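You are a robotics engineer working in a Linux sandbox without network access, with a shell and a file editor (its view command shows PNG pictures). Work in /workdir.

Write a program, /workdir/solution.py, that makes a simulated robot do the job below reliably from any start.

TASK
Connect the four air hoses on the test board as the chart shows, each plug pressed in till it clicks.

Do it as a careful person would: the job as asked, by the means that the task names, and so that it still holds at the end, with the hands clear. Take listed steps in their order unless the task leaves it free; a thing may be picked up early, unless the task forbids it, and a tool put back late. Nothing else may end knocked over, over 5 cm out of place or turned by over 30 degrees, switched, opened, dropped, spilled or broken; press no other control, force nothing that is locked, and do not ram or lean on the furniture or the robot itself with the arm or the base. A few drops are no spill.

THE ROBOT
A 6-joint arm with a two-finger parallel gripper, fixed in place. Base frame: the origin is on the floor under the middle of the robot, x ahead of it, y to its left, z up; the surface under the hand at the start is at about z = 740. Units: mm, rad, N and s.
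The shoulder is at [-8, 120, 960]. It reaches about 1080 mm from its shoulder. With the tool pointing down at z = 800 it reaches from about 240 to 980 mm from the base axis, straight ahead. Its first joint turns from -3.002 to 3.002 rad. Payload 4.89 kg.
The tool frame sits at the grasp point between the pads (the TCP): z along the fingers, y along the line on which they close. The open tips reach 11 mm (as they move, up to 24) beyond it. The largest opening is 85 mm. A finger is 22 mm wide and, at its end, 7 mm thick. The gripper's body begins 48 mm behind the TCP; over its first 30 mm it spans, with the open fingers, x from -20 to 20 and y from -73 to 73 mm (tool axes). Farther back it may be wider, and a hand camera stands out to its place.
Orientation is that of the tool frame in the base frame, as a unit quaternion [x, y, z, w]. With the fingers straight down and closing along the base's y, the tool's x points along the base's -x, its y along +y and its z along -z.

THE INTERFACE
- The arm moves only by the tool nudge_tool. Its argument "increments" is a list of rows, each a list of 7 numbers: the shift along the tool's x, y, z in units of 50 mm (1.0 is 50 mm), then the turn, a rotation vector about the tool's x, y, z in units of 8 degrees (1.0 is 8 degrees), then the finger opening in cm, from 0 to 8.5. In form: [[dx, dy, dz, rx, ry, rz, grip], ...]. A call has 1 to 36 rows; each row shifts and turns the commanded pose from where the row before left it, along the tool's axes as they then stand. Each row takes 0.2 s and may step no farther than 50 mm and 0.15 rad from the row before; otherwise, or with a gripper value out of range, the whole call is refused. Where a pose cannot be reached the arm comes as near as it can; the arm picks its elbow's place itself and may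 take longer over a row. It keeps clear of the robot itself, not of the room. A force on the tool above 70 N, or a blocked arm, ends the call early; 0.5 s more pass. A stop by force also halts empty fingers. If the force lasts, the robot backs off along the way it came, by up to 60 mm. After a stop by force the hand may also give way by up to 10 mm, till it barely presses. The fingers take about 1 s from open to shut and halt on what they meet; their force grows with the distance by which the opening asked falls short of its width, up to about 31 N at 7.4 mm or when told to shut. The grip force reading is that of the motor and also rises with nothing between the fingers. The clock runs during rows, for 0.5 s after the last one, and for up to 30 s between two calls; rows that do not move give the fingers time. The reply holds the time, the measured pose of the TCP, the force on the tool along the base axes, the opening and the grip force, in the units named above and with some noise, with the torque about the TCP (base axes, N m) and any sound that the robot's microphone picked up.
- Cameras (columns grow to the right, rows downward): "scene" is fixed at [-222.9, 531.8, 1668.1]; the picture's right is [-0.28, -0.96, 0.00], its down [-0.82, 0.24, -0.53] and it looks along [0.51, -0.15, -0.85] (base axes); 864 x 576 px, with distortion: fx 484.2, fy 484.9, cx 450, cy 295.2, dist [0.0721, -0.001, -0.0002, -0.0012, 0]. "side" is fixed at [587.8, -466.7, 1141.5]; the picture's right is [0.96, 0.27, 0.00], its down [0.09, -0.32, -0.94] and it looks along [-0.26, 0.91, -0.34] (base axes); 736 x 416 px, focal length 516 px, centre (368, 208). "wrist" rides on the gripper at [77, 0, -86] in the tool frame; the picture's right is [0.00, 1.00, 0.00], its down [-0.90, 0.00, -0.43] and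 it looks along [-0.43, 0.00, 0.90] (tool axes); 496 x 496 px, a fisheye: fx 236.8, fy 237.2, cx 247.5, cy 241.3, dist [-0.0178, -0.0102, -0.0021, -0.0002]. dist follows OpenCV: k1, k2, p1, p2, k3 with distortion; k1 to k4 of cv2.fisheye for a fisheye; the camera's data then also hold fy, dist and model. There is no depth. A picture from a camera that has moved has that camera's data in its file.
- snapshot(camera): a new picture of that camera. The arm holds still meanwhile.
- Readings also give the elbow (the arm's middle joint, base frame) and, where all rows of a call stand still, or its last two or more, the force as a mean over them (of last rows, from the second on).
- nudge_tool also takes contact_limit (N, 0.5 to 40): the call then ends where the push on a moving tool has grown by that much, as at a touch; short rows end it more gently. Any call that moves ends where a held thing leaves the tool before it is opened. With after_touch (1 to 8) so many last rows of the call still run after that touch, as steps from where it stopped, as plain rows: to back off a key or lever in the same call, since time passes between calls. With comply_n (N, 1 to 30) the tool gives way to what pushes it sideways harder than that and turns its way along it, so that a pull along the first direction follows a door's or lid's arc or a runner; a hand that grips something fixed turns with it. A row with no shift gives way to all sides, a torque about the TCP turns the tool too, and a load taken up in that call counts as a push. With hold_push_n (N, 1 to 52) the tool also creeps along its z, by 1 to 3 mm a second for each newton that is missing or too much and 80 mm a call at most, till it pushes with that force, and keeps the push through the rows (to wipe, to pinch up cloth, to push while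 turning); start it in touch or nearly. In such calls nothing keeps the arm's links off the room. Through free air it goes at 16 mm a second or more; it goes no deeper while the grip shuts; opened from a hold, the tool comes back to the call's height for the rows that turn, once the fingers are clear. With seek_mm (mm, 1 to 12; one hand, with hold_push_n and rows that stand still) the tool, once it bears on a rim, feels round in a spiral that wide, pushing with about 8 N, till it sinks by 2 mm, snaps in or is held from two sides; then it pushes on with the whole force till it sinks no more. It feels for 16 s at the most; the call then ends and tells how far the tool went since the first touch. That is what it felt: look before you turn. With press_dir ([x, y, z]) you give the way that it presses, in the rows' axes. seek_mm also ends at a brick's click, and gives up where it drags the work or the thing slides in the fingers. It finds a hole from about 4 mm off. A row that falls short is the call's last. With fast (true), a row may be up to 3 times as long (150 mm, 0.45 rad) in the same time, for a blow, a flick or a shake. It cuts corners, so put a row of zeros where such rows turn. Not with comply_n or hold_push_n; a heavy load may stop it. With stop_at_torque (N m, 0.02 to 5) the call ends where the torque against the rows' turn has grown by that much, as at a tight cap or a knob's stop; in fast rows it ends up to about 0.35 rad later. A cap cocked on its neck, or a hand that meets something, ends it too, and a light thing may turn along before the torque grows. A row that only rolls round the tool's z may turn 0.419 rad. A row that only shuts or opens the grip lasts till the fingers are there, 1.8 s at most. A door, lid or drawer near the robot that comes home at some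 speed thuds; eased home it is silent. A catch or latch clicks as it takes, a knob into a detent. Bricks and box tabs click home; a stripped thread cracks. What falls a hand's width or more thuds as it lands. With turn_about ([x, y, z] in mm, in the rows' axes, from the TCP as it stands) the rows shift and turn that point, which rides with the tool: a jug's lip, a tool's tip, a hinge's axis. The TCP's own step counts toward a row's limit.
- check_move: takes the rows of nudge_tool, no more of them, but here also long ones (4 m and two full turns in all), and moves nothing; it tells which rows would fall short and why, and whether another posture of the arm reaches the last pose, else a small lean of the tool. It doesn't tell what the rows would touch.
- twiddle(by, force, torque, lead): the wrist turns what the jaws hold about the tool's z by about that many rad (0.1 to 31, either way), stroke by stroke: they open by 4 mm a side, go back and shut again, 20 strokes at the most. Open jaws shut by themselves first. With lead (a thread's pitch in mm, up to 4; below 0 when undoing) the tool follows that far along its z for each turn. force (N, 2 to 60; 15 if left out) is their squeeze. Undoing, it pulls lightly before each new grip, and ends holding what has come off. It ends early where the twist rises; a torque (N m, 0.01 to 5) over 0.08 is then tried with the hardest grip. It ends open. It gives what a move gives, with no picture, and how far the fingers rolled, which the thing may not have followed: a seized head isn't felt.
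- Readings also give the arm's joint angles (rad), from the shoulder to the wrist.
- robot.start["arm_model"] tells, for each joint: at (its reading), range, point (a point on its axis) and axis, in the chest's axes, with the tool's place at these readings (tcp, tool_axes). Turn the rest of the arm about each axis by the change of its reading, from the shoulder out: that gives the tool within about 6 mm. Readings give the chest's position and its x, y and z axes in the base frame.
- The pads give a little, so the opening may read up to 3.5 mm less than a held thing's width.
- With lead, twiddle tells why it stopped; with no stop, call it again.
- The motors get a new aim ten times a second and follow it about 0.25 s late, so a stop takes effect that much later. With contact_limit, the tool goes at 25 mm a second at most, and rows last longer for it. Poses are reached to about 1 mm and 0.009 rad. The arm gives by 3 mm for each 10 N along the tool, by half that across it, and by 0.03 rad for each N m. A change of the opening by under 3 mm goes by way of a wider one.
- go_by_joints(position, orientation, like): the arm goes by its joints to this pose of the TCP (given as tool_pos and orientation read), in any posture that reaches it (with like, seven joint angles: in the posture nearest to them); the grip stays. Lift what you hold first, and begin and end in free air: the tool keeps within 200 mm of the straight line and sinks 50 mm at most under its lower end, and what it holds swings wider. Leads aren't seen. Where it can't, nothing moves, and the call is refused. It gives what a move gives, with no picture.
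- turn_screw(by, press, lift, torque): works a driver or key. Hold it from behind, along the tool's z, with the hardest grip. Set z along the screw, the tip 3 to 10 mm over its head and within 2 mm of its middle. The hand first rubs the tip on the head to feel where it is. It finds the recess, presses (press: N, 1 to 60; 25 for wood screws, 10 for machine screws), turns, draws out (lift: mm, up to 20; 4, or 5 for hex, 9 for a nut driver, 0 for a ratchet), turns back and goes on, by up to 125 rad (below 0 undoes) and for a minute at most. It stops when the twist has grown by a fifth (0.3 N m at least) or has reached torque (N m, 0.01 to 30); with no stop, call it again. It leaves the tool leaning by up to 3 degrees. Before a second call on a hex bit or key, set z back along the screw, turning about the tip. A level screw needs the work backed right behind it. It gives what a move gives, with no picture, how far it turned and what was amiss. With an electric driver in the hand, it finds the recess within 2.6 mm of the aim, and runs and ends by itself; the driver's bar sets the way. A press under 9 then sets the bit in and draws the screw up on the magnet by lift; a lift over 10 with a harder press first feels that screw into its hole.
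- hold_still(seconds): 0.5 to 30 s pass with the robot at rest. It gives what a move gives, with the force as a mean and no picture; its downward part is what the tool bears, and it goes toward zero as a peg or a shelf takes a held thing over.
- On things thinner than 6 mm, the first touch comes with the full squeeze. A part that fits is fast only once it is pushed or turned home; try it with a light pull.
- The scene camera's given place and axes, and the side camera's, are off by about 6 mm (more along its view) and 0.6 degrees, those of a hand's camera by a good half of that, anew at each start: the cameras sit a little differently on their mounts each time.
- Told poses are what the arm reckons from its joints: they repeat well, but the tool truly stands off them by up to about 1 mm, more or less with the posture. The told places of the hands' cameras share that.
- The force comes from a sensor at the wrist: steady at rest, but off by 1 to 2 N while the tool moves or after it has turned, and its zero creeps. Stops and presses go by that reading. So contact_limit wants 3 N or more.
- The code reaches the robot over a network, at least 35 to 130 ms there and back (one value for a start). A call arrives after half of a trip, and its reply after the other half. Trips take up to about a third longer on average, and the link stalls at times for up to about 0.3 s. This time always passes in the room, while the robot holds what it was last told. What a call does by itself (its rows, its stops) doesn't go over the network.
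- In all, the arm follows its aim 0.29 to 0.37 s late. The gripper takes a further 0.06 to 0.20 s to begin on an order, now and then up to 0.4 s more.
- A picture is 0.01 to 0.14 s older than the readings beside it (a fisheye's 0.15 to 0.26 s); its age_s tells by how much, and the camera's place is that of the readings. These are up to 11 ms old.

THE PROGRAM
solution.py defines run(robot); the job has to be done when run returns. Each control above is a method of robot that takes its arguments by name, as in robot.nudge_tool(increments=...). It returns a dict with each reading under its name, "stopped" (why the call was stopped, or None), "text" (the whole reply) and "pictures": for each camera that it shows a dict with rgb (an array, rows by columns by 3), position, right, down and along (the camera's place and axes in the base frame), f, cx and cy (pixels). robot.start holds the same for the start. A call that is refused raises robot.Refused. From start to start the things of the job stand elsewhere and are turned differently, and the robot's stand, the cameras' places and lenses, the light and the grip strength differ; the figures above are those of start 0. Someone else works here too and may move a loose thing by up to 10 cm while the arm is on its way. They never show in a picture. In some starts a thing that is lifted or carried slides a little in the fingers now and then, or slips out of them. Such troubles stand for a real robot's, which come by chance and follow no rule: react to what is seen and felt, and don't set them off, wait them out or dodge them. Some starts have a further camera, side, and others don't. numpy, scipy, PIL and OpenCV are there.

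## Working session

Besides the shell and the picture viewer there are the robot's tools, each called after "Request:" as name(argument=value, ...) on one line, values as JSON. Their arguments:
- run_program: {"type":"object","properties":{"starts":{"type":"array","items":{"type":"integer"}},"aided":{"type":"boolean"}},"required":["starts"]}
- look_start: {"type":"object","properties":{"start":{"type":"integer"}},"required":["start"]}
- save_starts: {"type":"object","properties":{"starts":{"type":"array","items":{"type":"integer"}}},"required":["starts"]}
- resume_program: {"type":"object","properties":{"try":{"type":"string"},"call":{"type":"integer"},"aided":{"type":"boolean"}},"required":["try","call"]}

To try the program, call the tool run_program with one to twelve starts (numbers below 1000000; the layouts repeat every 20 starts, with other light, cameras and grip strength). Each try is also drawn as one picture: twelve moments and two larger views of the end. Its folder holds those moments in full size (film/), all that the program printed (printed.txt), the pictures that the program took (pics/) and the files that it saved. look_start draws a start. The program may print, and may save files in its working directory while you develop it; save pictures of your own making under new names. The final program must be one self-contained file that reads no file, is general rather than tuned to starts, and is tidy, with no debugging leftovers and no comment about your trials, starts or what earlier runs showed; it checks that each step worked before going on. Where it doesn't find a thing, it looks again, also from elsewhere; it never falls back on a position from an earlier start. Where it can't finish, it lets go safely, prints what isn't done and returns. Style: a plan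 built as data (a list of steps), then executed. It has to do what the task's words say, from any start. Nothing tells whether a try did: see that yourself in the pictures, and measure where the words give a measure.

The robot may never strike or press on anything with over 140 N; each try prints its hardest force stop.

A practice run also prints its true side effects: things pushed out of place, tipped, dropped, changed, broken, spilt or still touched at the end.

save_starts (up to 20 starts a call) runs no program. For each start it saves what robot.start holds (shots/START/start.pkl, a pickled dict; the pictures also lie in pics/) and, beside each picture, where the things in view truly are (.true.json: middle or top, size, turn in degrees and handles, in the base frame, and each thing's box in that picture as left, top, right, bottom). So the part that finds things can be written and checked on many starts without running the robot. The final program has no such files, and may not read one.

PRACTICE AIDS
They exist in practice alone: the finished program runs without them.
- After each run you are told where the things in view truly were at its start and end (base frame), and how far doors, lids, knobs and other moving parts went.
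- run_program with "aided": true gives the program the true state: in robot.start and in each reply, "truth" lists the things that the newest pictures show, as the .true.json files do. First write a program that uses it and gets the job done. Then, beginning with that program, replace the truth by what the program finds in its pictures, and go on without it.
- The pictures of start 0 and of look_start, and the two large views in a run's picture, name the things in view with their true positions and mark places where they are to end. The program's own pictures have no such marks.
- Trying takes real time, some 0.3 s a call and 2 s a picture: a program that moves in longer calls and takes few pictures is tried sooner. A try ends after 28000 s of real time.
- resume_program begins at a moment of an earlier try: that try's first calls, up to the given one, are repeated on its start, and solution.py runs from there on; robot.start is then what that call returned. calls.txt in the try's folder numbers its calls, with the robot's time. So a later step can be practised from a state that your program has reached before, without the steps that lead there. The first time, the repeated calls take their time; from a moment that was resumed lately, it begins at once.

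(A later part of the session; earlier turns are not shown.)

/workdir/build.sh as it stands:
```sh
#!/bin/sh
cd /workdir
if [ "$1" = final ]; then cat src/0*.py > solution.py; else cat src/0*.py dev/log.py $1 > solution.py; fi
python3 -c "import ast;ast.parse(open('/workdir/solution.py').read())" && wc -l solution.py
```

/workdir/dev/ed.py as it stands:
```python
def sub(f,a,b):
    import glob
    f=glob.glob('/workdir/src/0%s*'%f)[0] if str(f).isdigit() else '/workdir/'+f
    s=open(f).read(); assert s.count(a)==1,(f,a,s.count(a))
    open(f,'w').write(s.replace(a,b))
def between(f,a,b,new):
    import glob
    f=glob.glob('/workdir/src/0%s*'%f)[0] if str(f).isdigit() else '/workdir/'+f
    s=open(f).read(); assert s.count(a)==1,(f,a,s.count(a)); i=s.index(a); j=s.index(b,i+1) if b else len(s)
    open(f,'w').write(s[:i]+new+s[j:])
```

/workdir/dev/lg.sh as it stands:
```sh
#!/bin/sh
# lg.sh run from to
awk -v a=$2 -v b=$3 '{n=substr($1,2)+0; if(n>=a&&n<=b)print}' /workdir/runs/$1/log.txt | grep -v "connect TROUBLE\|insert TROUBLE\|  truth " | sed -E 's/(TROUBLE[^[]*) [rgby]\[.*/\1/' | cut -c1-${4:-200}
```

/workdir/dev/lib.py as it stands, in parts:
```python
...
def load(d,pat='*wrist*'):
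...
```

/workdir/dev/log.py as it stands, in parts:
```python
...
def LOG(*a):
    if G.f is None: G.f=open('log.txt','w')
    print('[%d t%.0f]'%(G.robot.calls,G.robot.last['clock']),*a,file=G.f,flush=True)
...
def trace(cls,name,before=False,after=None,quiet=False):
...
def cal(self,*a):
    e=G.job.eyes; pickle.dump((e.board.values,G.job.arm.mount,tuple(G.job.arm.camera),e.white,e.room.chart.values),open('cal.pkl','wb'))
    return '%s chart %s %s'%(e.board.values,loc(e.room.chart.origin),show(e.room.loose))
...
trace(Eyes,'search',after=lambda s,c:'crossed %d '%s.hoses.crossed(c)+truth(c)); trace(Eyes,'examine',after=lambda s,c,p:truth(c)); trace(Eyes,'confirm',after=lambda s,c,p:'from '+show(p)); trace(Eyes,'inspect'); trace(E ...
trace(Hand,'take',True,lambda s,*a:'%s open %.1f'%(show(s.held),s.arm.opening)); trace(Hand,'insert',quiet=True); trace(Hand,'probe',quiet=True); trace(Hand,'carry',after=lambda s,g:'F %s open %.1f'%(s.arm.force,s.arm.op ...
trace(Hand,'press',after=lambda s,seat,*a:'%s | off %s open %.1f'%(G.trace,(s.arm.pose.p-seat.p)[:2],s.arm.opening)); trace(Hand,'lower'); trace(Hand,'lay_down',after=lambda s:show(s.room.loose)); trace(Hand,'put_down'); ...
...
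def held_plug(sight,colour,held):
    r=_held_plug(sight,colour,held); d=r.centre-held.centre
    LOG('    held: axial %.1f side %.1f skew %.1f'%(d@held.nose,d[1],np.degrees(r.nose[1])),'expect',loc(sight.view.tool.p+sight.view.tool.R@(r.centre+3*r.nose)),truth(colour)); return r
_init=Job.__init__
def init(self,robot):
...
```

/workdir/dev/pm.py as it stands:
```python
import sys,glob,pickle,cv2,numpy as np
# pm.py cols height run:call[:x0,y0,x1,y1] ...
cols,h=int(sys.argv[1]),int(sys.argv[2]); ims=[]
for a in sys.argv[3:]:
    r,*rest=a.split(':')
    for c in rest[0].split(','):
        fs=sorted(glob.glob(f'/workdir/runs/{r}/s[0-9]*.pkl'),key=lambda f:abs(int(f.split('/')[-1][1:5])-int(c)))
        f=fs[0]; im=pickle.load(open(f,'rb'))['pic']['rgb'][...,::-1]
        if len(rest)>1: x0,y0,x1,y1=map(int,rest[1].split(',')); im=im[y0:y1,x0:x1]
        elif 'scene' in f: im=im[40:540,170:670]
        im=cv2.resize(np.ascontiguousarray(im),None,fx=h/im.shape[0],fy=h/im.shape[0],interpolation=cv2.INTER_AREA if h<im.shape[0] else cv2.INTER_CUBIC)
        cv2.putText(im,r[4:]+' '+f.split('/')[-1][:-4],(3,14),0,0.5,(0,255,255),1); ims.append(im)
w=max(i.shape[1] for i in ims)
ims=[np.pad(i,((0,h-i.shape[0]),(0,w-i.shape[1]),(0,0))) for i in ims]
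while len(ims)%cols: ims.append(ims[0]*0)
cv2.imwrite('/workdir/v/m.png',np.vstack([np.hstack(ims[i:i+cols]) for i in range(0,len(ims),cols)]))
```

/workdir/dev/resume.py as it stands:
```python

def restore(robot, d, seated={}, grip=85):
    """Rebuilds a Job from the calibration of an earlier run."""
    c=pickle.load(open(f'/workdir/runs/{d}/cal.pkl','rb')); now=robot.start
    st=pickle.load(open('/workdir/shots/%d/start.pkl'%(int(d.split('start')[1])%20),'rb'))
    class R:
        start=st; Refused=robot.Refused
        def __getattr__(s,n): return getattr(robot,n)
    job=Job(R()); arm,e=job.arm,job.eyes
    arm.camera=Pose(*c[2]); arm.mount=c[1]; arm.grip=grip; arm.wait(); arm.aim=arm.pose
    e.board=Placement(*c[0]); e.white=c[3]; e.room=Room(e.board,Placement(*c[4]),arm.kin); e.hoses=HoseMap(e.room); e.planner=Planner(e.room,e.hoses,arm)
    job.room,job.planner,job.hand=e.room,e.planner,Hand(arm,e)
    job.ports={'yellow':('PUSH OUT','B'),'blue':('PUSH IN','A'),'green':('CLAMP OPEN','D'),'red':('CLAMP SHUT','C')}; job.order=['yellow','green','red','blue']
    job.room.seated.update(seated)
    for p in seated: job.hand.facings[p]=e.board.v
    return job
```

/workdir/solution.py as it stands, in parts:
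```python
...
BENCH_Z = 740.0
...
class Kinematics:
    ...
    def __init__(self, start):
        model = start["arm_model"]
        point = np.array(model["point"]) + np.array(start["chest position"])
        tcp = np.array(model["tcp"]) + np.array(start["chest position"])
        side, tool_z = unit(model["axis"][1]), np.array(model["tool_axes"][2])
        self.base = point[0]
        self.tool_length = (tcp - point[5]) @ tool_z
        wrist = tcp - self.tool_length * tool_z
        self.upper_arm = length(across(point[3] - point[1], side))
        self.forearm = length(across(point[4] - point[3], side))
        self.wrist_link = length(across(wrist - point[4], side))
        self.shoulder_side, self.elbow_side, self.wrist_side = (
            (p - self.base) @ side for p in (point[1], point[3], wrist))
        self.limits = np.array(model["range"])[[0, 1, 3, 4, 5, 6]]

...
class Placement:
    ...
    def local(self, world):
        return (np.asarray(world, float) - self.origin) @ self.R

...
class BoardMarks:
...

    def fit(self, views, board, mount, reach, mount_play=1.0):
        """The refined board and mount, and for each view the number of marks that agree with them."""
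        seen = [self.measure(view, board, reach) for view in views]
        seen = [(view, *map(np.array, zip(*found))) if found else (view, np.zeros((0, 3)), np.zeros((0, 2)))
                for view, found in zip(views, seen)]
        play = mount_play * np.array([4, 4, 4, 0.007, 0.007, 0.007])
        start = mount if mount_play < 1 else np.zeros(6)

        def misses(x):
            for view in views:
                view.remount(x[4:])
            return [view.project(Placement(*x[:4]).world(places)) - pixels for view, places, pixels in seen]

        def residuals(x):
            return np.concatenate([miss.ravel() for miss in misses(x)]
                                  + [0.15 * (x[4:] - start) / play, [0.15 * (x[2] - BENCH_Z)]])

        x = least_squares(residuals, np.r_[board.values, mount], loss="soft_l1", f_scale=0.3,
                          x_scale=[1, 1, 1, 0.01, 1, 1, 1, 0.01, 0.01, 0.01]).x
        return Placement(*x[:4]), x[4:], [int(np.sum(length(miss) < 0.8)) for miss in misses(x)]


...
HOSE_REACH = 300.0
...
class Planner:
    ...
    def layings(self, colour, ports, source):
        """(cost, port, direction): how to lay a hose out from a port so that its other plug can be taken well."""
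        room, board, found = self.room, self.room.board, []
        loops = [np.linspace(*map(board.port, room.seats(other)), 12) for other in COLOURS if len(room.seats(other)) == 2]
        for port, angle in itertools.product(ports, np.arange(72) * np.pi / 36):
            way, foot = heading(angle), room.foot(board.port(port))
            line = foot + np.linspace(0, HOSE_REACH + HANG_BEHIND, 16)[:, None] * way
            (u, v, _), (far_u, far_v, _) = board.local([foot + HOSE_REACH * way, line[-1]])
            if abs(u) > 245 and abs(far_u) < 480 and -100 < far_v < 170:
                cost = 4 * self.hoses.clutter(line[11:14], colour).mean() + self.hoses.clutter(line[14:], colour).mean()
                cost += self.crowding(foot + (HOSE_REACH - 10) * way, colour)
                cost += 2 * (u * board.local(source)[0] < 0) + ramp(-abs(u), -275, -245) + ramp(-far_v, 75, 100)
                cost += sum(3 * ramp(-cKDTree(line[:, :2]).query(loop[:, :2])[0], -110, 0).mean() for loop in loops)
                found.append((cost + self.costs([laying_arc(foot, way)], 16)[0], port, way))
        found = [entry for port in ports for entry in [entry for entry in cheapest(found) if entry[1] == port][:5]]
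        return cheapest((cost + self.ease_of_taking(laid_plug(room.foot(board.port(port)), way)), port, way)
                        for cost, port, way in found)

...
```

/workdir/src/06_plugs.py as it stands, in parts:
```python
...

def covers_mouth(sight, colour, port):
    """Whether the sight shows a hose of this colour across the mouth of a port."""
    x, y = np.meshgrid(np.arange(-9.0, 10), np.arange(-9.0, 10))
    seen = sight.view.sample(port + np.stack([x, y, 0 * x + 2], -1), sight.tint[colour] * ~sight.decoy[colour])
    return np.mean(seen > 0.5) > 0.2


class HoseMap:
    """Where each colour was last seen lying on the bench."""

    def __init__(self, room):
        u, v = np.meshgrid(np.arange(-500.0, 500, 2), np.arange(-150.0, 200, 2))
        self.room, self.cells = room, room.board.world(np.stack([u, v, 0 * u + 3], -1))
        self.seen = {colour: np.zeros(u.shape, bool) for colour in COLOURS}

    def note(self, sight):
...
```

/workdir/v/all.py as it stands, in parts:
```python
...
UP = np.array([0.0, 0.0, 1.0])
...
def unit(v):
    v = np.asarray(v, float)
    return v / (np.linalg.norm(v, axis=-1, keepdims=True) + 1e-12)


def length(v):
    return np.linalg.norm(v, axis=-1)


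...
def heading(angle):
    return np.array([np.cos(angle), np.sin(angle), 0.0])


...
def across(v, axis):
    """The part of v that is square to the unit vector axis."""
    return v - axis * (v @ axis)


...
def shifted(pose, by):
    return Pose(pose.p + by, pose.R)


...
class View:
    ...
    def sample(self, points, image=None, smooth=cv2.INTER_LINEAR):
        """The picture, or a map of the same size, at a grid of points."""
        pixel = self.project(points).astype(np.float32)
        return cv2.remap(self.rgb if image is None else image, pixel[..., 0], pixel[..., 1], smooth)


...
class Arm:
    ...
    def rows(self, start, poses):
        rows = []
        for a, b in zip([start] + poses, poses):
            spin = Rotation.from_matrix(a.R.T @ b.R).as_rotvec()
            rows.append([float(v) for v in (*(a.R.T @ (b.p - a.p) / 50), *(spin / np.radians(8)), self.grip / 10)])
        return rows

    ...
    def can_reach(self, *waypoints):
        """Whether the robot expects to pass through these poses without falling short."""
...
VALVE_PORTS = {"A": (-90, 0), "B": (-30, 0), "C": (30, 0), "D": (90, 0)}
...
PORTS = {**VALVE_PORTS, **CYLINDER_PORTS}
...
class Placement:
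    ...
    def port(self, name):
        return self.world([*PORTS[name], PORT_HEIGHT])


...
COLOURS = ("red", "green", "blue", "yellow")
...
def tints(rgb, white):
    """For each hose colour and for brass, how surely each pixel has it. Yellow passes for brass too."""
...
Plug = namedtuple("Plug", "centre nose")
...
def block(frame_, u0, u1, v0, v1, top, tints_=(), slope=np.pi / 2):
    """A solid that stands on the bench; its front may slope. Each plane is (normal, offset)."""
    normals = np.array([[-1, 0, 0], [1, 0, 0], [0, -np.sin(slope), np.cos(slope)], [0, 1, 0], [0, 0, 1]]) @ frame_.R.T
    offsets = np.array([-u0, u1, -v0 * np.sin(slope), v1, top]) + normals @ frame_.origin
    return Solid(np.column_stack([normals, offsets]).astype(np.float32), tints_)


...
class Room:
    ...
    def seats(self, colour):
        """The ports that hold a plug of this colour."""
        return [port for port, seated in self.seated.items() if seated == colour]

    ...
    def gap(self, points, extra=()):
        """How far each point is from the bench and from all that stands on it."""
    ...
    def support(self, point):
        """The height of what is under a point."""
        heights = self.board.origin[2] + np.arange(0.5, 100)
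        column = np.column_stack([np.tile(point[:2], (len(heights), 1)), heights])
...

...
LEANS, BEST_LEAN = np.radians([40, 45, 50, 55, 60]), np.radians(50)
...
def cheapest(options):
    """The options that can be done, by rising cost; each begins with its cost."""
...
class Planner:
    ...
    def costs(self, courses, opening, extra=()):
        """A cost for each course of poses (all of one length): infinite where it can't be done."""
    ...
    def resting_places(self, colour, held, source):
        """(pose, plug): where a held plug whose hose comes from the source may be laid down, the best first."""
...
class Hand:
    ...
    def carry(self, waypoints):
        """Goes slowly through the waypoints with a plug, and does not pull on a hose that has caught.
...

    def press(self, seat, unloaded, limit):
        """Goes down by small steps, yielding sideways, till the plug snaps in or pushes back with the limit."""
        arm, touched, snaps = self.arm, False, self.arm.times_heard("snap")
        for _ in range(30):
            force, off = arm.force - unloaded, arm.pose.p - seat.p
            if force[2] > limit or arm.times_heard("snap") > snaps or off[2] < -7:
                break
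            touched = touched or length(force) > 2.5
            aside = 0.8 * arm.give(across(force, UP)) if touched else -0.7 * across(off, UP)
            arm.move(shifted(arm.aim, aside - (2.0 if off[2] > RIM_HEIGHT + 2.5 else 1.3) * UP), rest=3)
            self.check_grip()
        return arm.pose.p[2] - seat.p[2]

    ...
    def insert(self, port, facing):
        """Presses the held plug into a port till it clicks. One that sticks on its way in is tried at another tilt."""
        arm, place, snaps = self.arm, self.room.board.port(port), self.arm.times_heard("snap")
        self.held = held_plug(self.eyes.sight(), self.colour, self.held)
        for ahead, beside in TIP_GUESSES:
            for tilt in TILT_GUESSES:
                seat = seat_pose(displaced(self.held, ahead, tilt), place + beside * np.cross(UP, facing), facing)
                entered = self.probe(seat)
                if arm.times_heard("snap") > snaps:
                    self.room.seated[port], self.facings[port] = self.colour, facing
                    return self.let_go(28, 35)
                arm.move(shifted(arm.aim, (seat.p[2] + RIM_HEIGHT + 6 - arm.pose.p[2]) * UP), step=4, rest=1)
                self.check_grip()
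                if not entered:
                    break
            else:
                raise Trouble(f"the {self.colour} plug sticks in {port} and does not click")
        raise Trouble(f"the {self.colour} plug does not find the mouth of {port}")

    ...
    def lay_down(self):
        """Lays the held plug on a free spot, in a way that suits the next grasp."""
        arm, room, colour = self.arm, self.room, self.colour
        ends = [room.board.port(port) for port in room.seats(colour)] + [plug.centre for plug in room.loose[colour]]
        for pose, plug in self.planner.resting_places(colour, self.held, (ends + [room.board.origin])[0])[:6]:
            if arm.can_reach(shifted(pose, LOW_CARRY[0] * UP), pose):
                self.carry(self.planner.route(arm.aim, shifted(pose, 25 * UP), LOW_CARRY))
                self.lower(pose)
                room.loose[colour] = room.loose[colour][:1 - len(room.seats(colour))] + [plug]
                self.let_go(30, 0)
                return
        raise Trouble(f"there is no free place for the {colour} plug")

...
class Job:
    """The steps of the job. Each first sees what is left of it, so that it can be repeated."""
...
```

Request:
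resume_program(try="021_start22", call=464)

```text
start 22: the program ran to its end; ended at 1096 s after 44 calls; force stops 0; side effects: none; picture: runs/023_start22/film.png
truly, at the start (base frame, mm): blue air hose middle [652.0, 72.0, 743.0]; blue plug middle [544.0, 13.0, 747.0], turned -47.0 degrees; blue plug middle [584.0, -31.0, 747.0], turned -47.0 degrees; yellow air hose middle [217.0, 479.0, 743.0]; yellow plug middle [173.0, 392.0, 747.0], turned -41.0 degrees; yellow plug middle [219.0, 353.0, 747.0], turned -41.0 degrees; red air hose middle [212.0, 652.0, 743.0]; red plug middle [97.0, 607.0, 747.0], turned -54.0 degrees; red plug middle [132.0, 558.0, 747.0], turned -54.0 degrees; green air hose middle [566.0, 181.0, 743.0]; green plug middle [469.0, 102.0, 747.0], turned -35.0 degrees; green plug middle [519.0, 68.0, 747.0], turned -35.0 degrees
truly, at the end (base frame, mm): blue air hose middle [378.0, 442.0, 820.0]; blue plug middle [443.0, 507.0, 804.0], turned 30.0 degrees; blue plug middle [331.0, 417.0, 806.0], turned -20.0 degrees; yellow air hose middle [415.0, 478.0, 833.0]; yellow plug middle [376.0, 574.0, 804.0], turned -170.0 degrees; yellow plug middle [375.0, 375.0, 804.0], turned 71.0 degrees; red air hose middle [499.0, 361.0, 805.0]; red plug middle [417.0, 332.0, 804.0], turned 40.0 degrees; red plug middle [617.0, 334.0, 804.0], turned -129.0 degrees; green air hose middle [498.0, 381.0, 811.0]; green plug middle [459.0, 290.0, 804.0], turned -150.0 degrees; green plug middle [550.0, 401.0, 803.0], turned 129.0 degrees; hose chart middle [678.0, 584.0, 873.0], turned -54.0 degrees
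```

```bash
cd /workdir && cat runs/023_start22/log.txt | grep -v '! press' | cut -c1-250; python3 dev/pm.py 4 400 023_start22:$(ls runs/023_start22 | grep wrist | sed -E 's/s0*([0-9]+)_.*/\1/' | tr '\n' ',' | sed 's/,$//')
```

```text
[2 t1009] start True
[2 t1009] 3.141592653589793 25.0 [0.6]
[3 t1018]   carry -> None F [-0.1  0.1 -0.2] open 16.0
[5 t1023]   carry -> None F [ 0.  -0.1 -0.2] open 16.0
[6 t1023] 3.141592653589793 True
[6 t1023] 1.3 25.0 [0.]
[7 t1032]   carry -> None F [-0.   0.3 -0. ] open 16.0
[9 t1037]   carry -> None F [ 0.1  0.2 -0.1] open 16.0
[10 t1037] 1.3 False
[10 t1037] 0 25.0 [0.]
[11 t1046]   carry -> None F [-0.2  0.   0. ] open 16.0
[13 t1050]   carry -> None F [-0.  -0.  -0.1] open 16.0
[14 t1050] 0 False
[15 t1050]     held: axial 0.1 side 0.6 skew 0.1 expect [-90.2   1.1  88.2] 
[31 t1075]     press -> 5.2  16.0:-0/0 13.9:0/0 13.2:0/0 11.4:1/0 10.4:1/2 9.0:3/1 8.7:4/1 8.2:5/0 6.2:4/1 5.5:7/0 5.2:8/0 | off [-0.   0.5] open 16.0
[35 t1081]     press -> 2.7  4.6:10/0 4.0:12/2 3.8:13/2 2.7:15/1 | off [-0.2  0.6] open 16.0
[41 t1091]     press -> -2.5  2.0:16/1 1.1:17/1 0.9:20/1 -0.0:21/2 -1.4:21/1 -2.5:21/1 | off [-0.8  1.1] open 16.0
```

View /workdir/v/m.png

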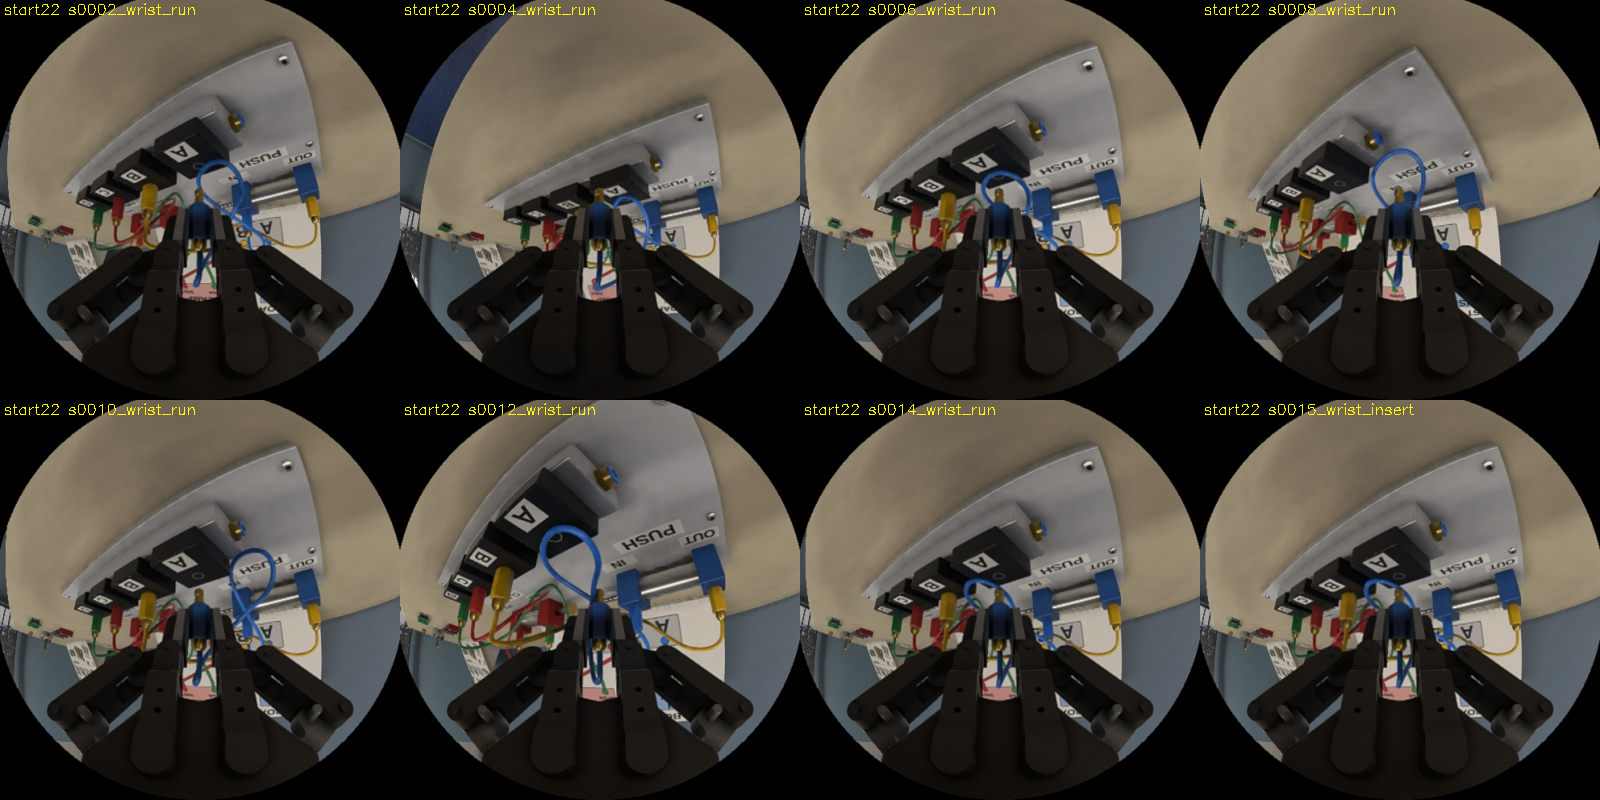

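```bash
cd /workdir && tail -5 runs/023_start22/log.txt | cut -c1-250; ls runs/023_start22 runs/023_start22/film; cat runs/023_start22/printed.txt
```

```text
[15 t1050]     held: axial 0.1 side 0.6 skew 0.1 expect [-90.2   1.1  88.2] 
[31 t1075]     press -> 5.2  16.0:-0/0 13.9:0/0 13.2:0/0 11.4:1/0 10.4:1/2 9.0:3/1 8.7:4/1 8.2:5/0 6.2:4/1 5.5:7/0 5.2:8/0 | off [-0.   0.5] open 16.0
[35 t1081]     press -> 2.7  4.6:10/0 4.0:12/2 3.8:13/2 2.7:15/1 | off [-0.2  0.6] open 16.0
[41 t1091]     ! press  snap [-101.6  -14.9   80.5] F [-1.  -0.2 20.5] 16.0
[41 t1091]     press -> -2.5  2.0:16/1 1.1:17/1 0.9:20/1 -0.0:21/2 -1.4:21/1 -2.5:21/1 | off [-0.8  1.1] open 16.0
runs/023_start22:
calls.txt
film
film.png
log.txt
pics
printed.txt
s0002_wrist_run.pkl
s0004_wrist_run.pkl
s0006_wrist_run.pkl
s0008_wrist_run.pkl
s0010_wrist_run.pkl
s0012_wrist_run.pkl
s0014_wrist_run.pkl
s0015_wrist_insert.pkl
solution.py

runs/023_start22/film:
00_1008s.png
01_1008s.png
02_1008s.png
03_1061s.png
04_1061s.png
05_1061s.png
06_1061s.png
07_1061s.png
08_1061s.png
09_1096s.png
10_1096s.png
11_1096s.png
```

View /workdir/runs/023_start22/film.png

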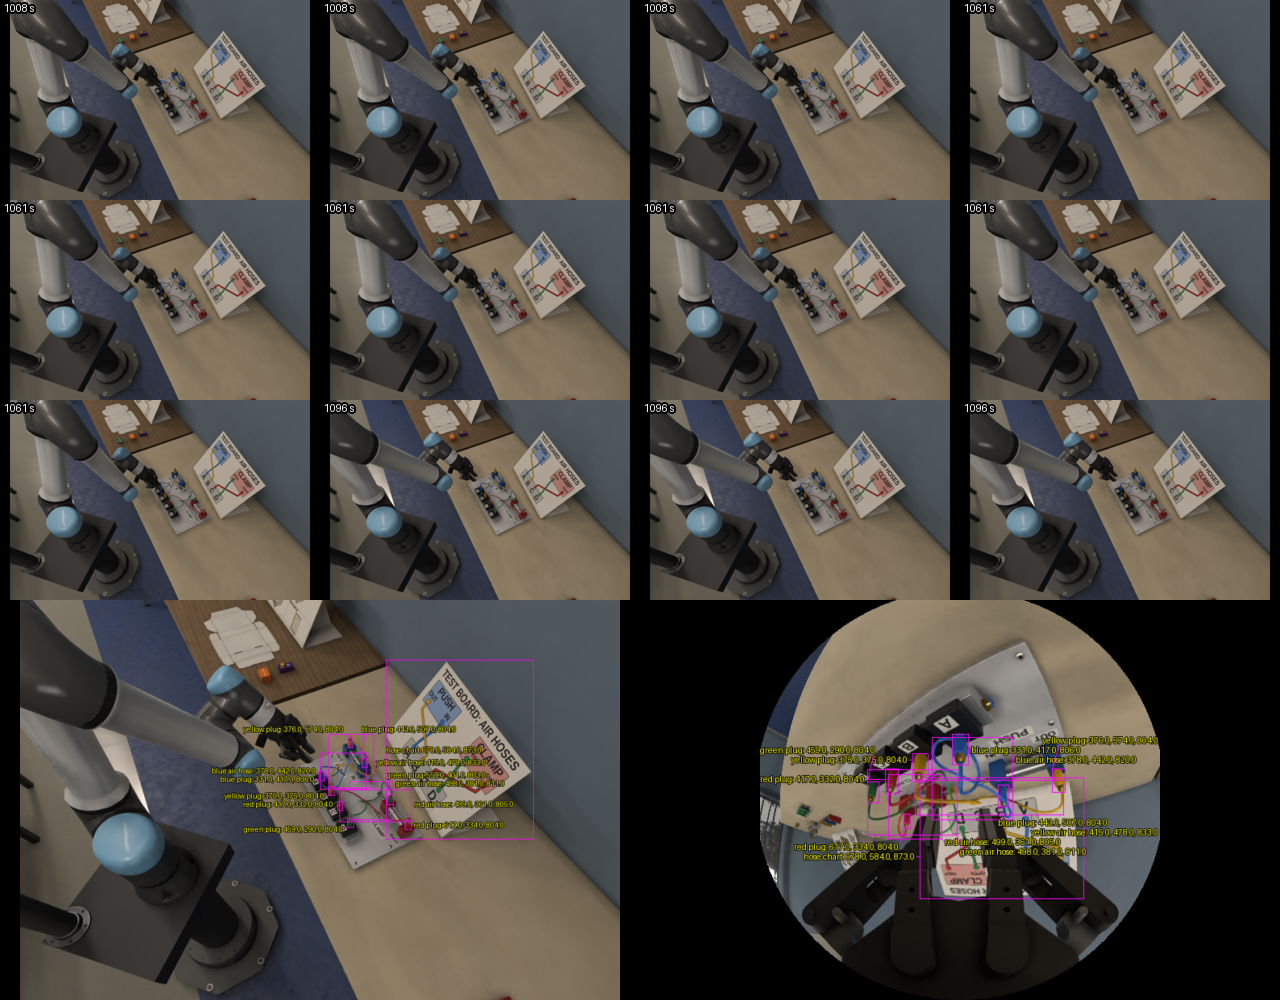

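```bash
cd /workdir && cat > dev/t18.py <<'EOF'
exec(open('dev/lib.py').read())
R=pickle.load(open('/tmp/rows.pkl','rb'))
def measure(v,white,col,P):
    t=tints(v.rgb,white)[col]; out=[]
    for r in (9,14,18,22):
        x,y=np.meshgrid(np.arange(-r,r+1.0),np.arange(-r,r+1.0)); m=np.hypot(x,y)<=r
        out.append(int((v.sample(P+np.stack([x,y,0*x+2],-1),t)[m]>0.5).sum()))
    return out
for r in R:
    d='runs/0'+r[0][1:] if not r[0].startswith('0') else 'runs/'+r[0]
    own='' if r[3] in VALVE_PORTS else ('blue' if PORTS[r[3]][0]<0 else 'red')
    if own==r[2]: continue
    b,vs=load(d,'%04d_wrist_insert'%r[1]); white=pickle.load(open(d+'/cal.pkl','rb'))[3]
    m=measure(vs[0],white,r[2],b.port(r[3]))
    if m[2]>0: print(*r[:7],m)
import shutil; shutil.copy('runs/021_start22/cal.pkl','runs/023_start22/cal.pkl')
b,vs=load('runs/023_start22'); white=pickle.load(open('runs/021_start22/cal.pkl','rb'))[3]
for v in vs: print(v.name,measure(v,white,'blue',b.port('A')))
EOF
python3 dev/t18.py
```

```text
013_start9 822 red C 64° snap 32 [0, 0, 19, 79]
018_start14 104 yellow B 165° FAIL 128 [0, 12, 31, 59]
018_start14 722 blue A 45° snap 103 [159, 365, 424, 469]
018_start16 110 yellow PUSH OUT -154° snap 20 [0, 25, 41, 53]
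018_start16 288 green D 165° snap 19 [0, 0, 1, 2]
018_start9 713 red C 65° FAIL 106 [231, 390, 496, 601]
018_start9 870 red C 65° snap 32 [0, 0, 8, 65]
021_start22 208 green CLAMP OPEN -155° snap 20 [0, 0, 6, 14]
021_start22 464 blue A 54° FAIL 91 [105, 203, 267, 337]
021_start22 597 blue A 54° FAIL 181 [164, 298, 378, 428]
021_start22 822 blue A 54° snap 46 [163, 296, 395, 467]
021_start25 469 blue A 35° snap 20 [0, 2, 15, 40]
021_start26 429 blue A 65° snap 20 [88, 229, 320, 404]
021_start27 214 green CLAMP OPEN -144° snap 21 [0, 0, 5, 16]
021_start32 47 yellow PUSH OUT -154° snap 19 [0, 0, 9, 24]
021_start32 169 green D -14° snap 33 [0, 4, 27, 50]
021_start34 113 yellow PUSH OUT -34° snap 72 [0, 0, 3, 20]
021_start36 498 blue A 55° snap 18 [18, 106, 175, 242]
runs/023_start22/s0002_wrist_run.pkl [109, 206, 272, 343]
runs/023_start22/s0004_wrist_run.pkl [139, 385, 505, 562]
runs/023_start22/s0006_wrist_run.pkl [123, 328, 447, 505]
runs/023_start22/s0008_wrist_run.pkl [0, 0, 0, 0]
runs/023_start22/s0010_wrist_run.pkl [0, 0, 0, 0]
runs/023_start22/s0012_wrist_run.pkl [114, 222, 318, 399]
runs/023_start22/s0014_wrist_run.pkl [31, 136, 249, 304]
runs/023_start22/s0015_wrist_insert.pkl [31, 136, 248, 303]
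```

```bash
cd /workdir && cat > /tmp/e1.py <<'EOF'
exec(open('/workdir/dev/ed.py').read())
between(6,'def covers_mouth(','class HoseMap:','''def covers_mouth(sight, colour, port):
    """Whether the sight shows a hose of this colour on a port's mouth, or so near it that a plug would pinch it."""
    x, y = np.meshgrid(np.arange(-14.0, 15), np.arange(-14.0, 15))
    seen = sight.view.sample(port + np.stack([x, y, 0 * x + 2], -1), sight.tint[colour] * ~sight.decoy[colour])
    return np.mean(seen[np.hypot(x, y) <= 14] > 0.5) > 0.12


''')
sub(9,'''    def press(self, seat, unloaded, limit):
''','''    def other_end(self):
        """Where the held plug's hose comes from."""
        room, colour = self.room, self.colour
        ends = [room.board.port(port) for port in room.seats(colour)] + [plug.centre for plug in room.loose[colour]]
        return (ends + [room.board.origin])[0]

    def clear_mouth(self, place):
        """With the plug over a port: while slack hose lies on it, lets that drop beside the block. Gives the last sight."""
        room, hover, trail = self.room, self.arm.aim, unit(across(self.other_end() - place, UP))
        sight, detours = self.eyes.sight(), []
        for side in [60 * room.board.R @ heading(angle) for angle in np.arange(8) * np.pi / 4]:
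            course = [shifted(hover, by) for by in (60 * UP, side + 60 * UP, side - 10 * UP, -10 * UP, 0 * UP)]
            if room.gap(np.linspace(place, place + side, 7) + 25 * UP).min() > 20:
                cost = (room.support(place + 0.7 * side) - room.board.origin[2]) / 50 + abs(unit(side) @ trail)
                detours.append((cost + self.planner.costs([course], 16)[0], course))
        for _, course in cheapest(detours)[:4]:
            if covers_mouth(sight, self.colour, place) and self.arm.can_reach(*course):
                self.carry(course)
                sight = self.eyes.sight()
        return sight

    def press(self, seat, unloaded, limit):
''')
sub(9,'self.held = held_plug(self.eyes.sight(), self.colour, self.held)','self.held = held_plug(self.clear_mouth(place), self.colour, self.held)')
sub(9,'''        ends = [room.board.port(port) for port in room.seats(colour)] + [plug.centre for plug in room.loose[colour]]
        for pose, plug in self.planner.resting_places(colour, self.held, (ends + [room.board.origin])[0])[:6]:''','''        for pose, plug in self.planner.resting_places(colour, self.held, self.other_end())[:6]:''')
sub('dev/log.py',"trace(Hand,'insert',quiet=True);","trace(Hand,'insert',quiet=True);")
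sub('dev/log.py',"_init=Job.__init__","""_cm=covers_mouth
def covers_mouth(*a):
    r=_cm(*a)
    if r: LOG('    ! mouth covered')
    return r
_init=Job.__init__""")
EOF
python3 /tmp/e1.py && cat > dev/e12.py <<'EOF'
def run(robot):
    seated={'B':'yellow','PUSH OUT':'yellow','D':'green','CLAMP OPEN':'green','C':'red','CLAMP SHUT':'red','PUSH IN':'blue'}
    job=restore(robot,'021_start22',seated,0); hand,arm,b=job.hand,job.arm,job.room.board
    hand.colour='blue'; hand.held=Plug(np.array([-3.1,0,25.]),np.array([np.cos(BEST_LEAN),0,np.sin(BEST_LEAN)]))
    hand.insert('A',b.R@heading(np.radians(54)))
EOF
./build.sh "dev/resume.py dev/e12.py"
```

```text
1864 solution.py
```

Request:
resume_program(try="021_start22", call=464)

```text
start 22: the program ran to its end; ended at 1058 s after 29 calls; force stops 0; side effects: none; picture: runs/024_start22/film.png
truly, at the start (base frame, mm): blue air hose middle [652.0, 72.0, 743.0]; blue plug middle [544.0, 13.0, 747.0], turned -47.0 degrees; blue plug middle [584.0, -31.0, 747.0], turned -47.0 degrees; yellow air hose middle [217.0, 479.0, 743.0]; yellow plug middle [173.0, 392.0, 747.0], turned -41.0 degrees; yellow plug middle [219.0, 353.0, 747.0], turned -41.0 degrees; red air hose middle [212.0, 652.0, 743.0]; red plug middle [97.0, 607.0, 747.0], turned -54.0 degrees; red plug middle [132.0, 558.0, 747.0], turned -54.0 degrees; green air hose middle [566.0, 181.0, 743.0]; green plug middle [469.0, 102.0, 747.0], turned -35.0 degrees; green plug middle [519.0, 68.0, 747.0], turned -35.0 degrees
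truly, at the end (base frame, mm): blue air hose middle [360.0, 463.0, 817.0]; blue plug middle [443.0, 507.0, 804.0], turned 30.0 degrees; blue plug middle [332.0, 417.0, 803.0], turned -21.0 degrees; yellow air hose middle [414.0, 477.0, 836.0]; yellow plug middle [376.0, 574.0, 804.0], turned -170.0 degrees; yellow plug middle [375.0, 375.0, 804.0], turned 71.0 degrees; red air hose middle [499.0, 361.0, 805.0]; red plug middle [417.0, 332.0, 804.0], turned 40.0 degrees; red plug middle [617.0, 334.0, 804.0], turned -129.0 degrees; green air hose middle [498.0, 381.0, 811.0]; green plug middle [459.0, 290.0, 804.0], turned -150.0 degrees; green plug middle [550.0, 401.0, 803.0], turned 129.0 degrees; hose chart middle [678.0, 584.0, 873.0], turned -54.0 degrees
```

```bash
cd /workdir && cat runs/024_start22/log.txt | cut -c1-250; dev/lg.sh 021_start21 30 215 260 | grep -v '! press'
```

```text
[2 t1009]     ! mouth covered
[5 t1022]    carry -> None F [ 0.1 -0.2  0. ] open 16.0
[6 t1022]     held: axial -0.1 side 0.5 skew -0.2 expect [-90.1   0.9  98.8] 
[21 t1045]     press -> 5.5  15.9:0/0 13.8:1/0 13.1:0/0 11.9:1/0 10.4:1/1 10.1:2/3 8.8:4/1 6.7:4/1 6.0:6/1 5.5:8/0 | off [-0.2  0.4] open 16.0
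[26 t1052]     ! press  snap [-100.9  -14.9   83.2] F [ 0.8 -0.6 10.3] 16.0
[26 t1052]     press -> 0.3  5.2:9/2 4.4:10/0 3.9:12/1 1.5:11/0 0.3:10/0 | off [-0.4  0.5] open 16.0
[30 t71]     feasible -> True cost 1.6 PUSH OUT
[30 t71]     take yellow Plug([-218.9 -121.9    7. ] -93° p0.0) Grasp(lean 50 open 34 cost 0.0 head -93)
[35 t88]      confirm -> Plug([-219.2 -120.9    7. ] -93° p-0.1) from Plug([-218.9 -121.9    7. ] -93° p0.0)
[36 t90]      lower -> 0.6 
[38 t94]      carry -> None F [ 0.  -0.  -0.4] open 16.0
[38 t94]     take -> None Held([-3.4  0.  24.5] lean 50.0 skew 0.0) open 16.0
[38 t94]     plug_in yellow PUSH OUT -134° None
[40 t99]     ! carry stopped in row 5: the held thing left th thud [-217.8  -50.4  138.7] F [ 0.1 -0.1  0.6] 0.0
[40 t99]      carry TROUBLE the yellow plug has slipped out of the fingers
[44 t103]    put_down -> None 
[45 t104]   connect yellow 1
[48 t107]     search -> [Plug([-278.4 -118.5    8. ] -93° p8.2), Plug([-220.8 -117.5    8.9] -94° p-13.3)] crossed 0 
[55 t127]     examine -> [Plug([-278.9 -118.2    7. ] -93° p0.0), Around(2 plugs, 0 strands)] 
[57 t127]     feasible -> True cost 1.5 PUSH OUT
[57 t127]     take yellow Plug([-278.9 -118.2    7. ] -93° p0.0) Grasp(lean 50 open 34 cost 0.0 head -93)
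[63 t144]      confirm -> Plug([-279.  -117.6    6.9] -93° p-0.1) from Plug([-278.9 -118.2    7. ] -93° p0.0)
[64 t146]      lower -> 0.7 
[66 t150]      carry -> None F [-0.2 -0.1 -0.6] open 16.0
[66 t150]     take -> None Held([-3.7  0.  24.2] lean 50.0 skew 0.0) open 16.0
[66 t150]     plug_in yellow PUSH OUT -134° None
[77 t175]      carry -> None F [ 0.2 -0.4 -0. ] open 16.0
[78 t175]     held: axial 0.1 side -0.2 skew 0.6 expect [-170.1  142.4   98.4] 
[89 t190]        press -> 11.8  16.4:0/0 14.4:0/0 13.5:1/0 12.5:1/0 11.9:4/1 11.8:7/1 | off [ 0.  -0.6] open 16.0
[103 t211]        press -> 5.2  16.6:0/0 14.7:0/0 12.8:0/0 10.9:1/1 10.0:2/1 8.8:4/2 8.2:5/1 6.4:4/1 5.9:6/1 5.2:8/1 | off [0. 0.] open 15.6
[106 t216]        press -> 3.6  4.7:9/2 4.0:11/0 3.6:14/0 | off [0.2 0. ] open 15.6
[107 t217]        press -> 0.7  0.7:11/1 | off [ 0.1 -0.2] open 15.6
[111 t222]   connect -> None 
[111 t222]   connect yellow 2
[114 t229]     search -> [Plug([-214.6  -48.9    7.6] -73° p-26.9)] crossed 0 
[121 t245]     examine -> [Plug([-214.7  -48.7    7. ] -78° p0.0), Around(1 plugs, 0 strands)] 
[121 t245]    deliver TROUBLE the fingers cannot get at the yellow plug
[124 t249]   connect yellow 2
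[124 t249]    start_over yellow
[124 t249]     unplug PUSH OUT
[132 t260]      lower -> 0.9 
[134 t266]     ! unplug  pop [-157.2  154.4  117.6] F [-0.1 -0.3 -0.6] 15.6
[134 t266]     unplug -> -134° 
[134 t266]     plug_in yellow PUSH OUT -134° -139°
[141 t323]      carry -> None F [-0.  -0.3  0.2] open 15.6
[142 t323]     held: axial -0.9 side -0.2 skew 0.9 expect [-170.3  142.1   97.8] 
[156 t343]        press -> 6.0  16.2:-0/0 14.2:-0/0 13.2:0/0 12.3:2/1 10.6:2/1 10.4:3/2 9.5:5/1 7.5:4/1 7.0:7/1 6.0:9/1 | off [0.2 0.2] open 15.6
[159 t348]        press -> 4.3  5.7:10/1 4.9:12/1 4.3:14/1 | off [0.5 0.4] open 15.6
[161 t351]        press -> 1.1  2.1:11/1 1.1:11/1 | off [1.1 0.4] open 13.9
[164 t356]    start_over -> None 
[167 t362]     search -> [Plug([-414.7  -39.2   10.1] -135° p19.3)] crossed 0 
[173 t376]     examine -> [Plug([-416.   -38.6    8.9] -139° p-10.4), Around(2 plugs, 310 strands)] 
[175 t376]     feasible -> True cost 4.2 B
[175 t376]     take yellow Plug([-416.   -38.6    8.9] -139° p-10.4) Grasp(lean 55 open 34 cost 1.8 head -153)
[182 t391]      confirm -> Plug([-415.1  -38.7    9. ] -138° p-11.1) from Plug([-416.   -38.6    8.9] -139° p-10.4)
[183 t394]      lower -> 0.5 
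[185 t398]      carry -> None F [ 0.4 -0.2 -0.6] open 16.0
[185 t398]     take -> None Held([-3.9  0.  24.1] lean 55.0 skew 0.0) open 16.0
[185 t398]     plug_in yellow B -174° None
[195 t434]      carry -> None F [ 0.2 -0.3 -0.3] open 13.9
[196 t434]     held: axial 4.1 side -0.1 skew -0.6 expect [-30.3   0.   92.1] 
[206 t448]        press -> 10.9  16.8:0/0 14.7:-0/0 13.0:0/0 11.9:0/0 11.1:3/1 11.0:7/1 10.9:10/2 | off [0.6 0.2] open 13.9
```

```bash
cd /workdir && cat > dev/t19.py <<'EOF'
exec(open('dev/lib.py').read())
import re
# chart + hose positions over time in the aided runs; survey vs first search in all runs
for d in sorted(glob.glob('runs/018_*')+glob.glob('runs/013_*')+glob.glob('runs/012_*')):
    C=set()
    for f in sorted(glob.glob(d+'/s*.pkl')):
        x=pickle.load(open(f,'rb'))
        for t in x['truth'] or []:
            if 'chart' in t['name'] : C.add(tuple(np.round(t['centre']).astype(int).tolist())+(round(t['yaw']),))
    print(d[5:],C)
for d in sorted(glob.glob('runs/021_*')+glob.glob('runs/018_*')):
    L=open(d+'/log.txt').read().split('\n'); s=next(l for l in L if 'survey ->' in l)
    P=lambda s:[np.array(list(map(float,m.split()))) for m in re.findall(r'Plug\(\[([^\]]*)\]',s)]
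    S={c:P(s.split(c+':')[1].split(']],')[0].split(')],')[0]+')') for c in COLOURS}
    out=[]
    for c in COLOURS:
        i=next(i for i,l in enumerate(L) if l.endswith('connect %s 1'%c)); l=next(l for l in L[i:] if 'search ->' in l)
        out.append('%s%s'%(c[0],[int(min([length(p-q) for q in S[c]]+[999])) for p in P(l)]))
    print(d[5:],*out)
EOF
python3 dev/t19.py
```

```text
012_start0 {(541, 622, 873, -53)}
012_start2 {(678, 584, 873, -54)}
012_start3 {(721, 518, 873, -53), (719, 516, 873, -53)}
012_start4 {(665, 638, 873, -58)}
012_start6 {(629, 643, 873, -46)}
012_start7 {(637, 791, 873, -49)}
012_start8 {(675, 686, 873, -47)}
012_start9 {(554, 669, 873, -50)}
013_start5 {(591, 620, 873, -39)}
013_start6 {(629, 643, 873, -46)}
013_start7 {(637, 791, 873, -49)}
013_start9 {(554, 669, 873, -50)}
018_start0 {(541, 622, 873, -53)}
018_start10 {(724, 436, 873, -60)}
018_start11 {(738, 701, 873, -47)}
018_start13 {(608, 609, 873, -42)}
018_start14 {(631, 499, 873, -43)}
018_start15 {(674, 527, 873, -55)}
018_start16 {(457, 623, 873, -55)}
018_start17 {(640, 725, 873, -47)}
018_start18 {(708, 569, 873, -43)}
018_start19 {(648, 674, 873, -51)}
018_start3 {(719, 516, 873, -53)}
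018_start9 {(554, 669, 873, -50)}
018_start0 r[1, 1] g[1, 2] b[0, 0] y[3, 3]
018_start10 r[2, 1] g[0, 1] b[0] y[3, 3]
018_start11 r[2, 2] g[2, 3] b[1] y[6, 3]
018_start13 r[0, 4] g[2, 2] b[2, 16] y[1, 1]
018_start14 r[28, 15] g[1, 1] b[1, 1] y[2, 3]
018_start15 r[2, 3] g[2, 1] b[1, 1] y[4, 4]
018_start16 r[2, 11] g[0, 0] b[1, 1] y[2, 3]
018_start17 r[1, 0] g[1, 0] b[38, 16] y[3, 2]
018_start18 r[1, 0] g[3, 1] b[0, 1] y[2, 2]
018_start19 r[6, 1] g[2, 2] b[0, 1] y[2, 4]
018_start3 r[1, 2] g[2, 0] b[1, 1] y[3, 5]
018_start9 r[1, 1] g[1, 0] b[1, 1] y[3, 2]
021_start21 r[2, 0] g[2, 0] b[2, 5] y[2, 1]
021_start22 r[1, 1] g[3, 2] b[1, 3] y[3, 2]
021_start24 r[1, 2] g[2, 2] b[5, 1] y[2, 4]
021_start25 r[2, 0] g[1, 1] b[0, 1] y[3, 2]
021_start26 r[2, 2] g[2, 1] b[65, 93] y[2, 3]
021_start27 r[0, 1] g[2, 2] b[1, 1] y[3, 3]
021_start28 r[2, 2] g[3, 0] b[0, 0] y[3, 1]
021_start29 r[0, 0] g[2, 1] b[1, 0] y[3, 1]
021_start32 r[2, 5] g[3, 2] b[0, 0] y[3, 5]
021_start34 r[22, 19] g[3, 2] b[1, 1] y[5, 3]
021_start35 r[3, 3] g[2, 3] b[1, 2] y[2, 4]
021_start36 r[1, 9] g[1, 1] b[1] y[0, 1]
```

```bash
cd /workdir && cat > /tmp/e1.py <<'EOF'
exec(open('/workdir/dev/ed.py').read())
sub(3,'def fit(self, views, board, mount, reach, mount_play=1.0):','def fit(self, views, board, mount, reach):')
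sub(3,'''        play = mount_play * np.array([4, 4, 4, 0.007, 0.007, 0.007])
        start = mount if mount_play < 1 else np.zeros(6)
''','''        play = np.array([4, 4, 4, 0.007, 0.007, 0.007])
''')
sub(3,'''            return np.concatenate([miss.ravel() for miss in misses(x)]
                                  + [0.15 * (x[4:] - start) / play, [0.15 * (x[2] - BENCH_Z)]])''','''            return np.concatenate([miss.ravel() for miss in misses(x)] + [0.15 * x[4:] / play, [0.15 * (x[2] - BENCH_Z)]])''')
EOF
python3 /tmp/e1.py; ./build.sh final; python3 - <<'EOF'
import re,ast,collections
s=open('/workdir/solution.py').read(); t=ast.parse(s)
W=collections.Counter(re.findall(r'[A-Za-z_]\w*',s))
names=set()
for n in ast.walk(t):
    if isinstance(n,(ast.FunctionDef,ast.ClassDef)): names.add(n.name)
    if isinstance(n,ast.Name) and isinstance(n.ctx,ast.Store): names.add(n.id)
    if isinstance(n,ast.Attribute) and isinstance(n.ctx,ast.Store): names.add(n.attr)
    if isinstance(n,ast.arg): names.add(n.arg)
print('once:',[n for n in names if W[n]<2])
for f in ast.walk(t):
    if isinstance(f,ast.FunctionDef):
        loads={n.id for n in ast.walk(f) if isinstance(n,ast.Name) and isinstance(n.ctx,ast.Load)}
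        st={n.id for n in ast.walk(f) if isinstance(n,ast.Name) and isinstance(n.ctx,ast.Store)}|{a.arg for a in f.args.args}
        u=st-loads-{'_','self'}
        if u: print(f.name,u)
print([(i+1,len(l)) for i,l in enumerate(s.split('\n')) if len(l)>122])
EOF
grep -n "^\s*#" solution.py | cut -c1-150
```

```text
1745 solution.py
once: ['run', 'shoulder_side']
layings {'v'}
[(968, 124), (1010, 123), (1068, 127), (1239, 124), (1278, 123), (1432, 124), (1532, 124), (1639, 123), (1659, 123)]
31:# ---------------------------------------------------------------- geometry
94:# ---------------------------------------------------------------- cameras
161:# ---------------------------------------------------------------- the arm
330:# ---------------------------------------------------------------- the board
459:# ---------------------------------------------------------------- colours and the chart
516:# ---------------------------------------------------------------- what is in the way
624:# ---------------------------------------------------------------- seeing plugs
818:# ---------------------------------------------------------------- seeing hoses
877:# ---------------------------------------------------------------- choosing poses
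882:# With the upper arm farther back or the elbow more bent than this, the arm would meet the robot's body.
889:# A hose with one end seated draws its other plug to within this reach of the port.
891:# Held this high, a hose hangs clear of the bench, its free plug this far behind the fingers.
893:# (distance from the port, height) of the hand as it lays a hanging hose down, keeping it taut.
1147:# ---------------------------------------------------------------- looking around
1153:# What to look at on the board, from how far, turned from v by how much, and how far leaning.
1325:# ---------------------------------------------------------------- handling plugs
1331:# Where the tip of a held plug may be, ahead of and beside the place at which it is expected.
1550:# ---------------------------------------------------------------- the job
1555:# How much trouble a hose may give before it is laid out anew, and a step before it is left for later.
1558:# Carried straight to a port, a hose draws its other plug to somewhere between these distances from it.
```

```bash
cd /workdir && cat > /tmp/e1.py <<'EOF'
exec(open('/workdir/dev/ed.py').read())
sub(2,'''        self.shoulder_side, self.elbow_side, self.wrist_side = (
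            (p - self.base) @ side for p in (point[1], point[3], wrist))
''','''        self.elbow_side, self.wrist_side = (point[3] - self.base) @ side, (wrist - self.base) @ side
''')
sub(7,'(u, v, _), (far_u, far_v, _) = board.local([foot + HOSE_REACH * way, line[-1]])','u, (far_u, far_v, _) = board.local(foot + HOSE_REACH * way)[0], board.local(line[-1])')
EOF
python3 /tmp/e1.py; ./build.sh final; awk 'length>120{print NR": "$0}' solution.py
```

```text
1744 solution.py
451:             return np.concatenate([miss.ravel() for miss in misses(x)] + [0.15 * x[4:] / play, [0.15 * (x[2] - BENCH_Z)]])
565:     finger += [(x, *knuckle, 11) for x in (-9, 9)] + [(x, *(knuckle + (half + 17, -27 + back)) / 2, 10) for x in (-6, 6)]
593:         return [chart] + self.fixed + [block(self.board, u - 8, u + 8, v - 8, v + 8, PORT_HEIGHT + 37, (colour, "yellow"))
713:             return np.concatenate([glimpse.misfit(moved(x), blur) for glimpse in glimpses] + [strain(moved(x)), 0.02 * x])
824:     seen = [sight.view.sample(points, np.max([sight.tint[c] * ~sight.decoy[c] for c in COLOURS], 0)) for sight in sights]
967:                                    joints[:, 2] - 0.3, 2.5 * (joints[:, 1] - LEAST_LEAN), 2.5 * (MOST_BEND - joints[:, 2])])
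1009:             costs = self.costs([[shifted(pose, rise * UP) for rise in (0, 25, 60, 110)] for pose in poses], opening, extra)
1047:         """The pose at least so high over the bench, and as much nearer to or farther from the robot as the arm needs."""
1067:         return min(25.0, np.min(gap + np.where(from_start < 120, 25, 0) + np.where(from_end < 120, 0.3 * (122 - from_end), 0)))
1096:         loops = [np.linspace(*map(board.port, room.seats(other)), 12) for other in COLOURS if len(room.seats(other)) == 2]
1119:         over = [self.raised(pose, HANG_HEIGHT + HANG_OVER_BOARD * ramp(-u, -300, -220)) for pose, u in zip(over, hanging)]
1238:         ways = list(itertools.product((0, 0.35, -0.35, 0.7, -0.7, 1.1, -1.1, 1.6, -1.6, 2.2, -2.2), (1, 0.5), (0, 50, 110)))
1277:             found = [entry for entry in find_plugs(sights, colour, room, 3) if length(entry[1].centre - rough.centre) < 50]
1404:             count = 1 + len(list(itertools.takewhile(lambda pose: smallest_turn(arm.aim.R, pose.R) < 0.35, poses[1:12])))
1431:         """With the plug over a port: while slack hose lies on it, lets that drop beside the block. Gives the last sight."""
1459:         """Feels for a port's mouth with the plug's tip, and presses the plug in if it finds it. Tells whether it did."""
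1531:             free = np.isfinite(self.planner.costs([[pose] for pose in poses], 30)) & (self.planner.pad_gaps(poses, 30) > 12)
1607:                 costs = [self.planner.ease_of_taking(Plug(mate.centre - drag * unit(trail), mate.nose), self.around(mate))
1638:         return self.arm.can_reach(shifted(lifted, 60 * UP), way.grasp.pose, *route, shifted(route[-1], -HOVER_HEIGHT * UP))
1658:             return min([way.cost for way in self.ways(colour, plug, self.around(plug))] + [WORST_COST]) + failures + remote
```

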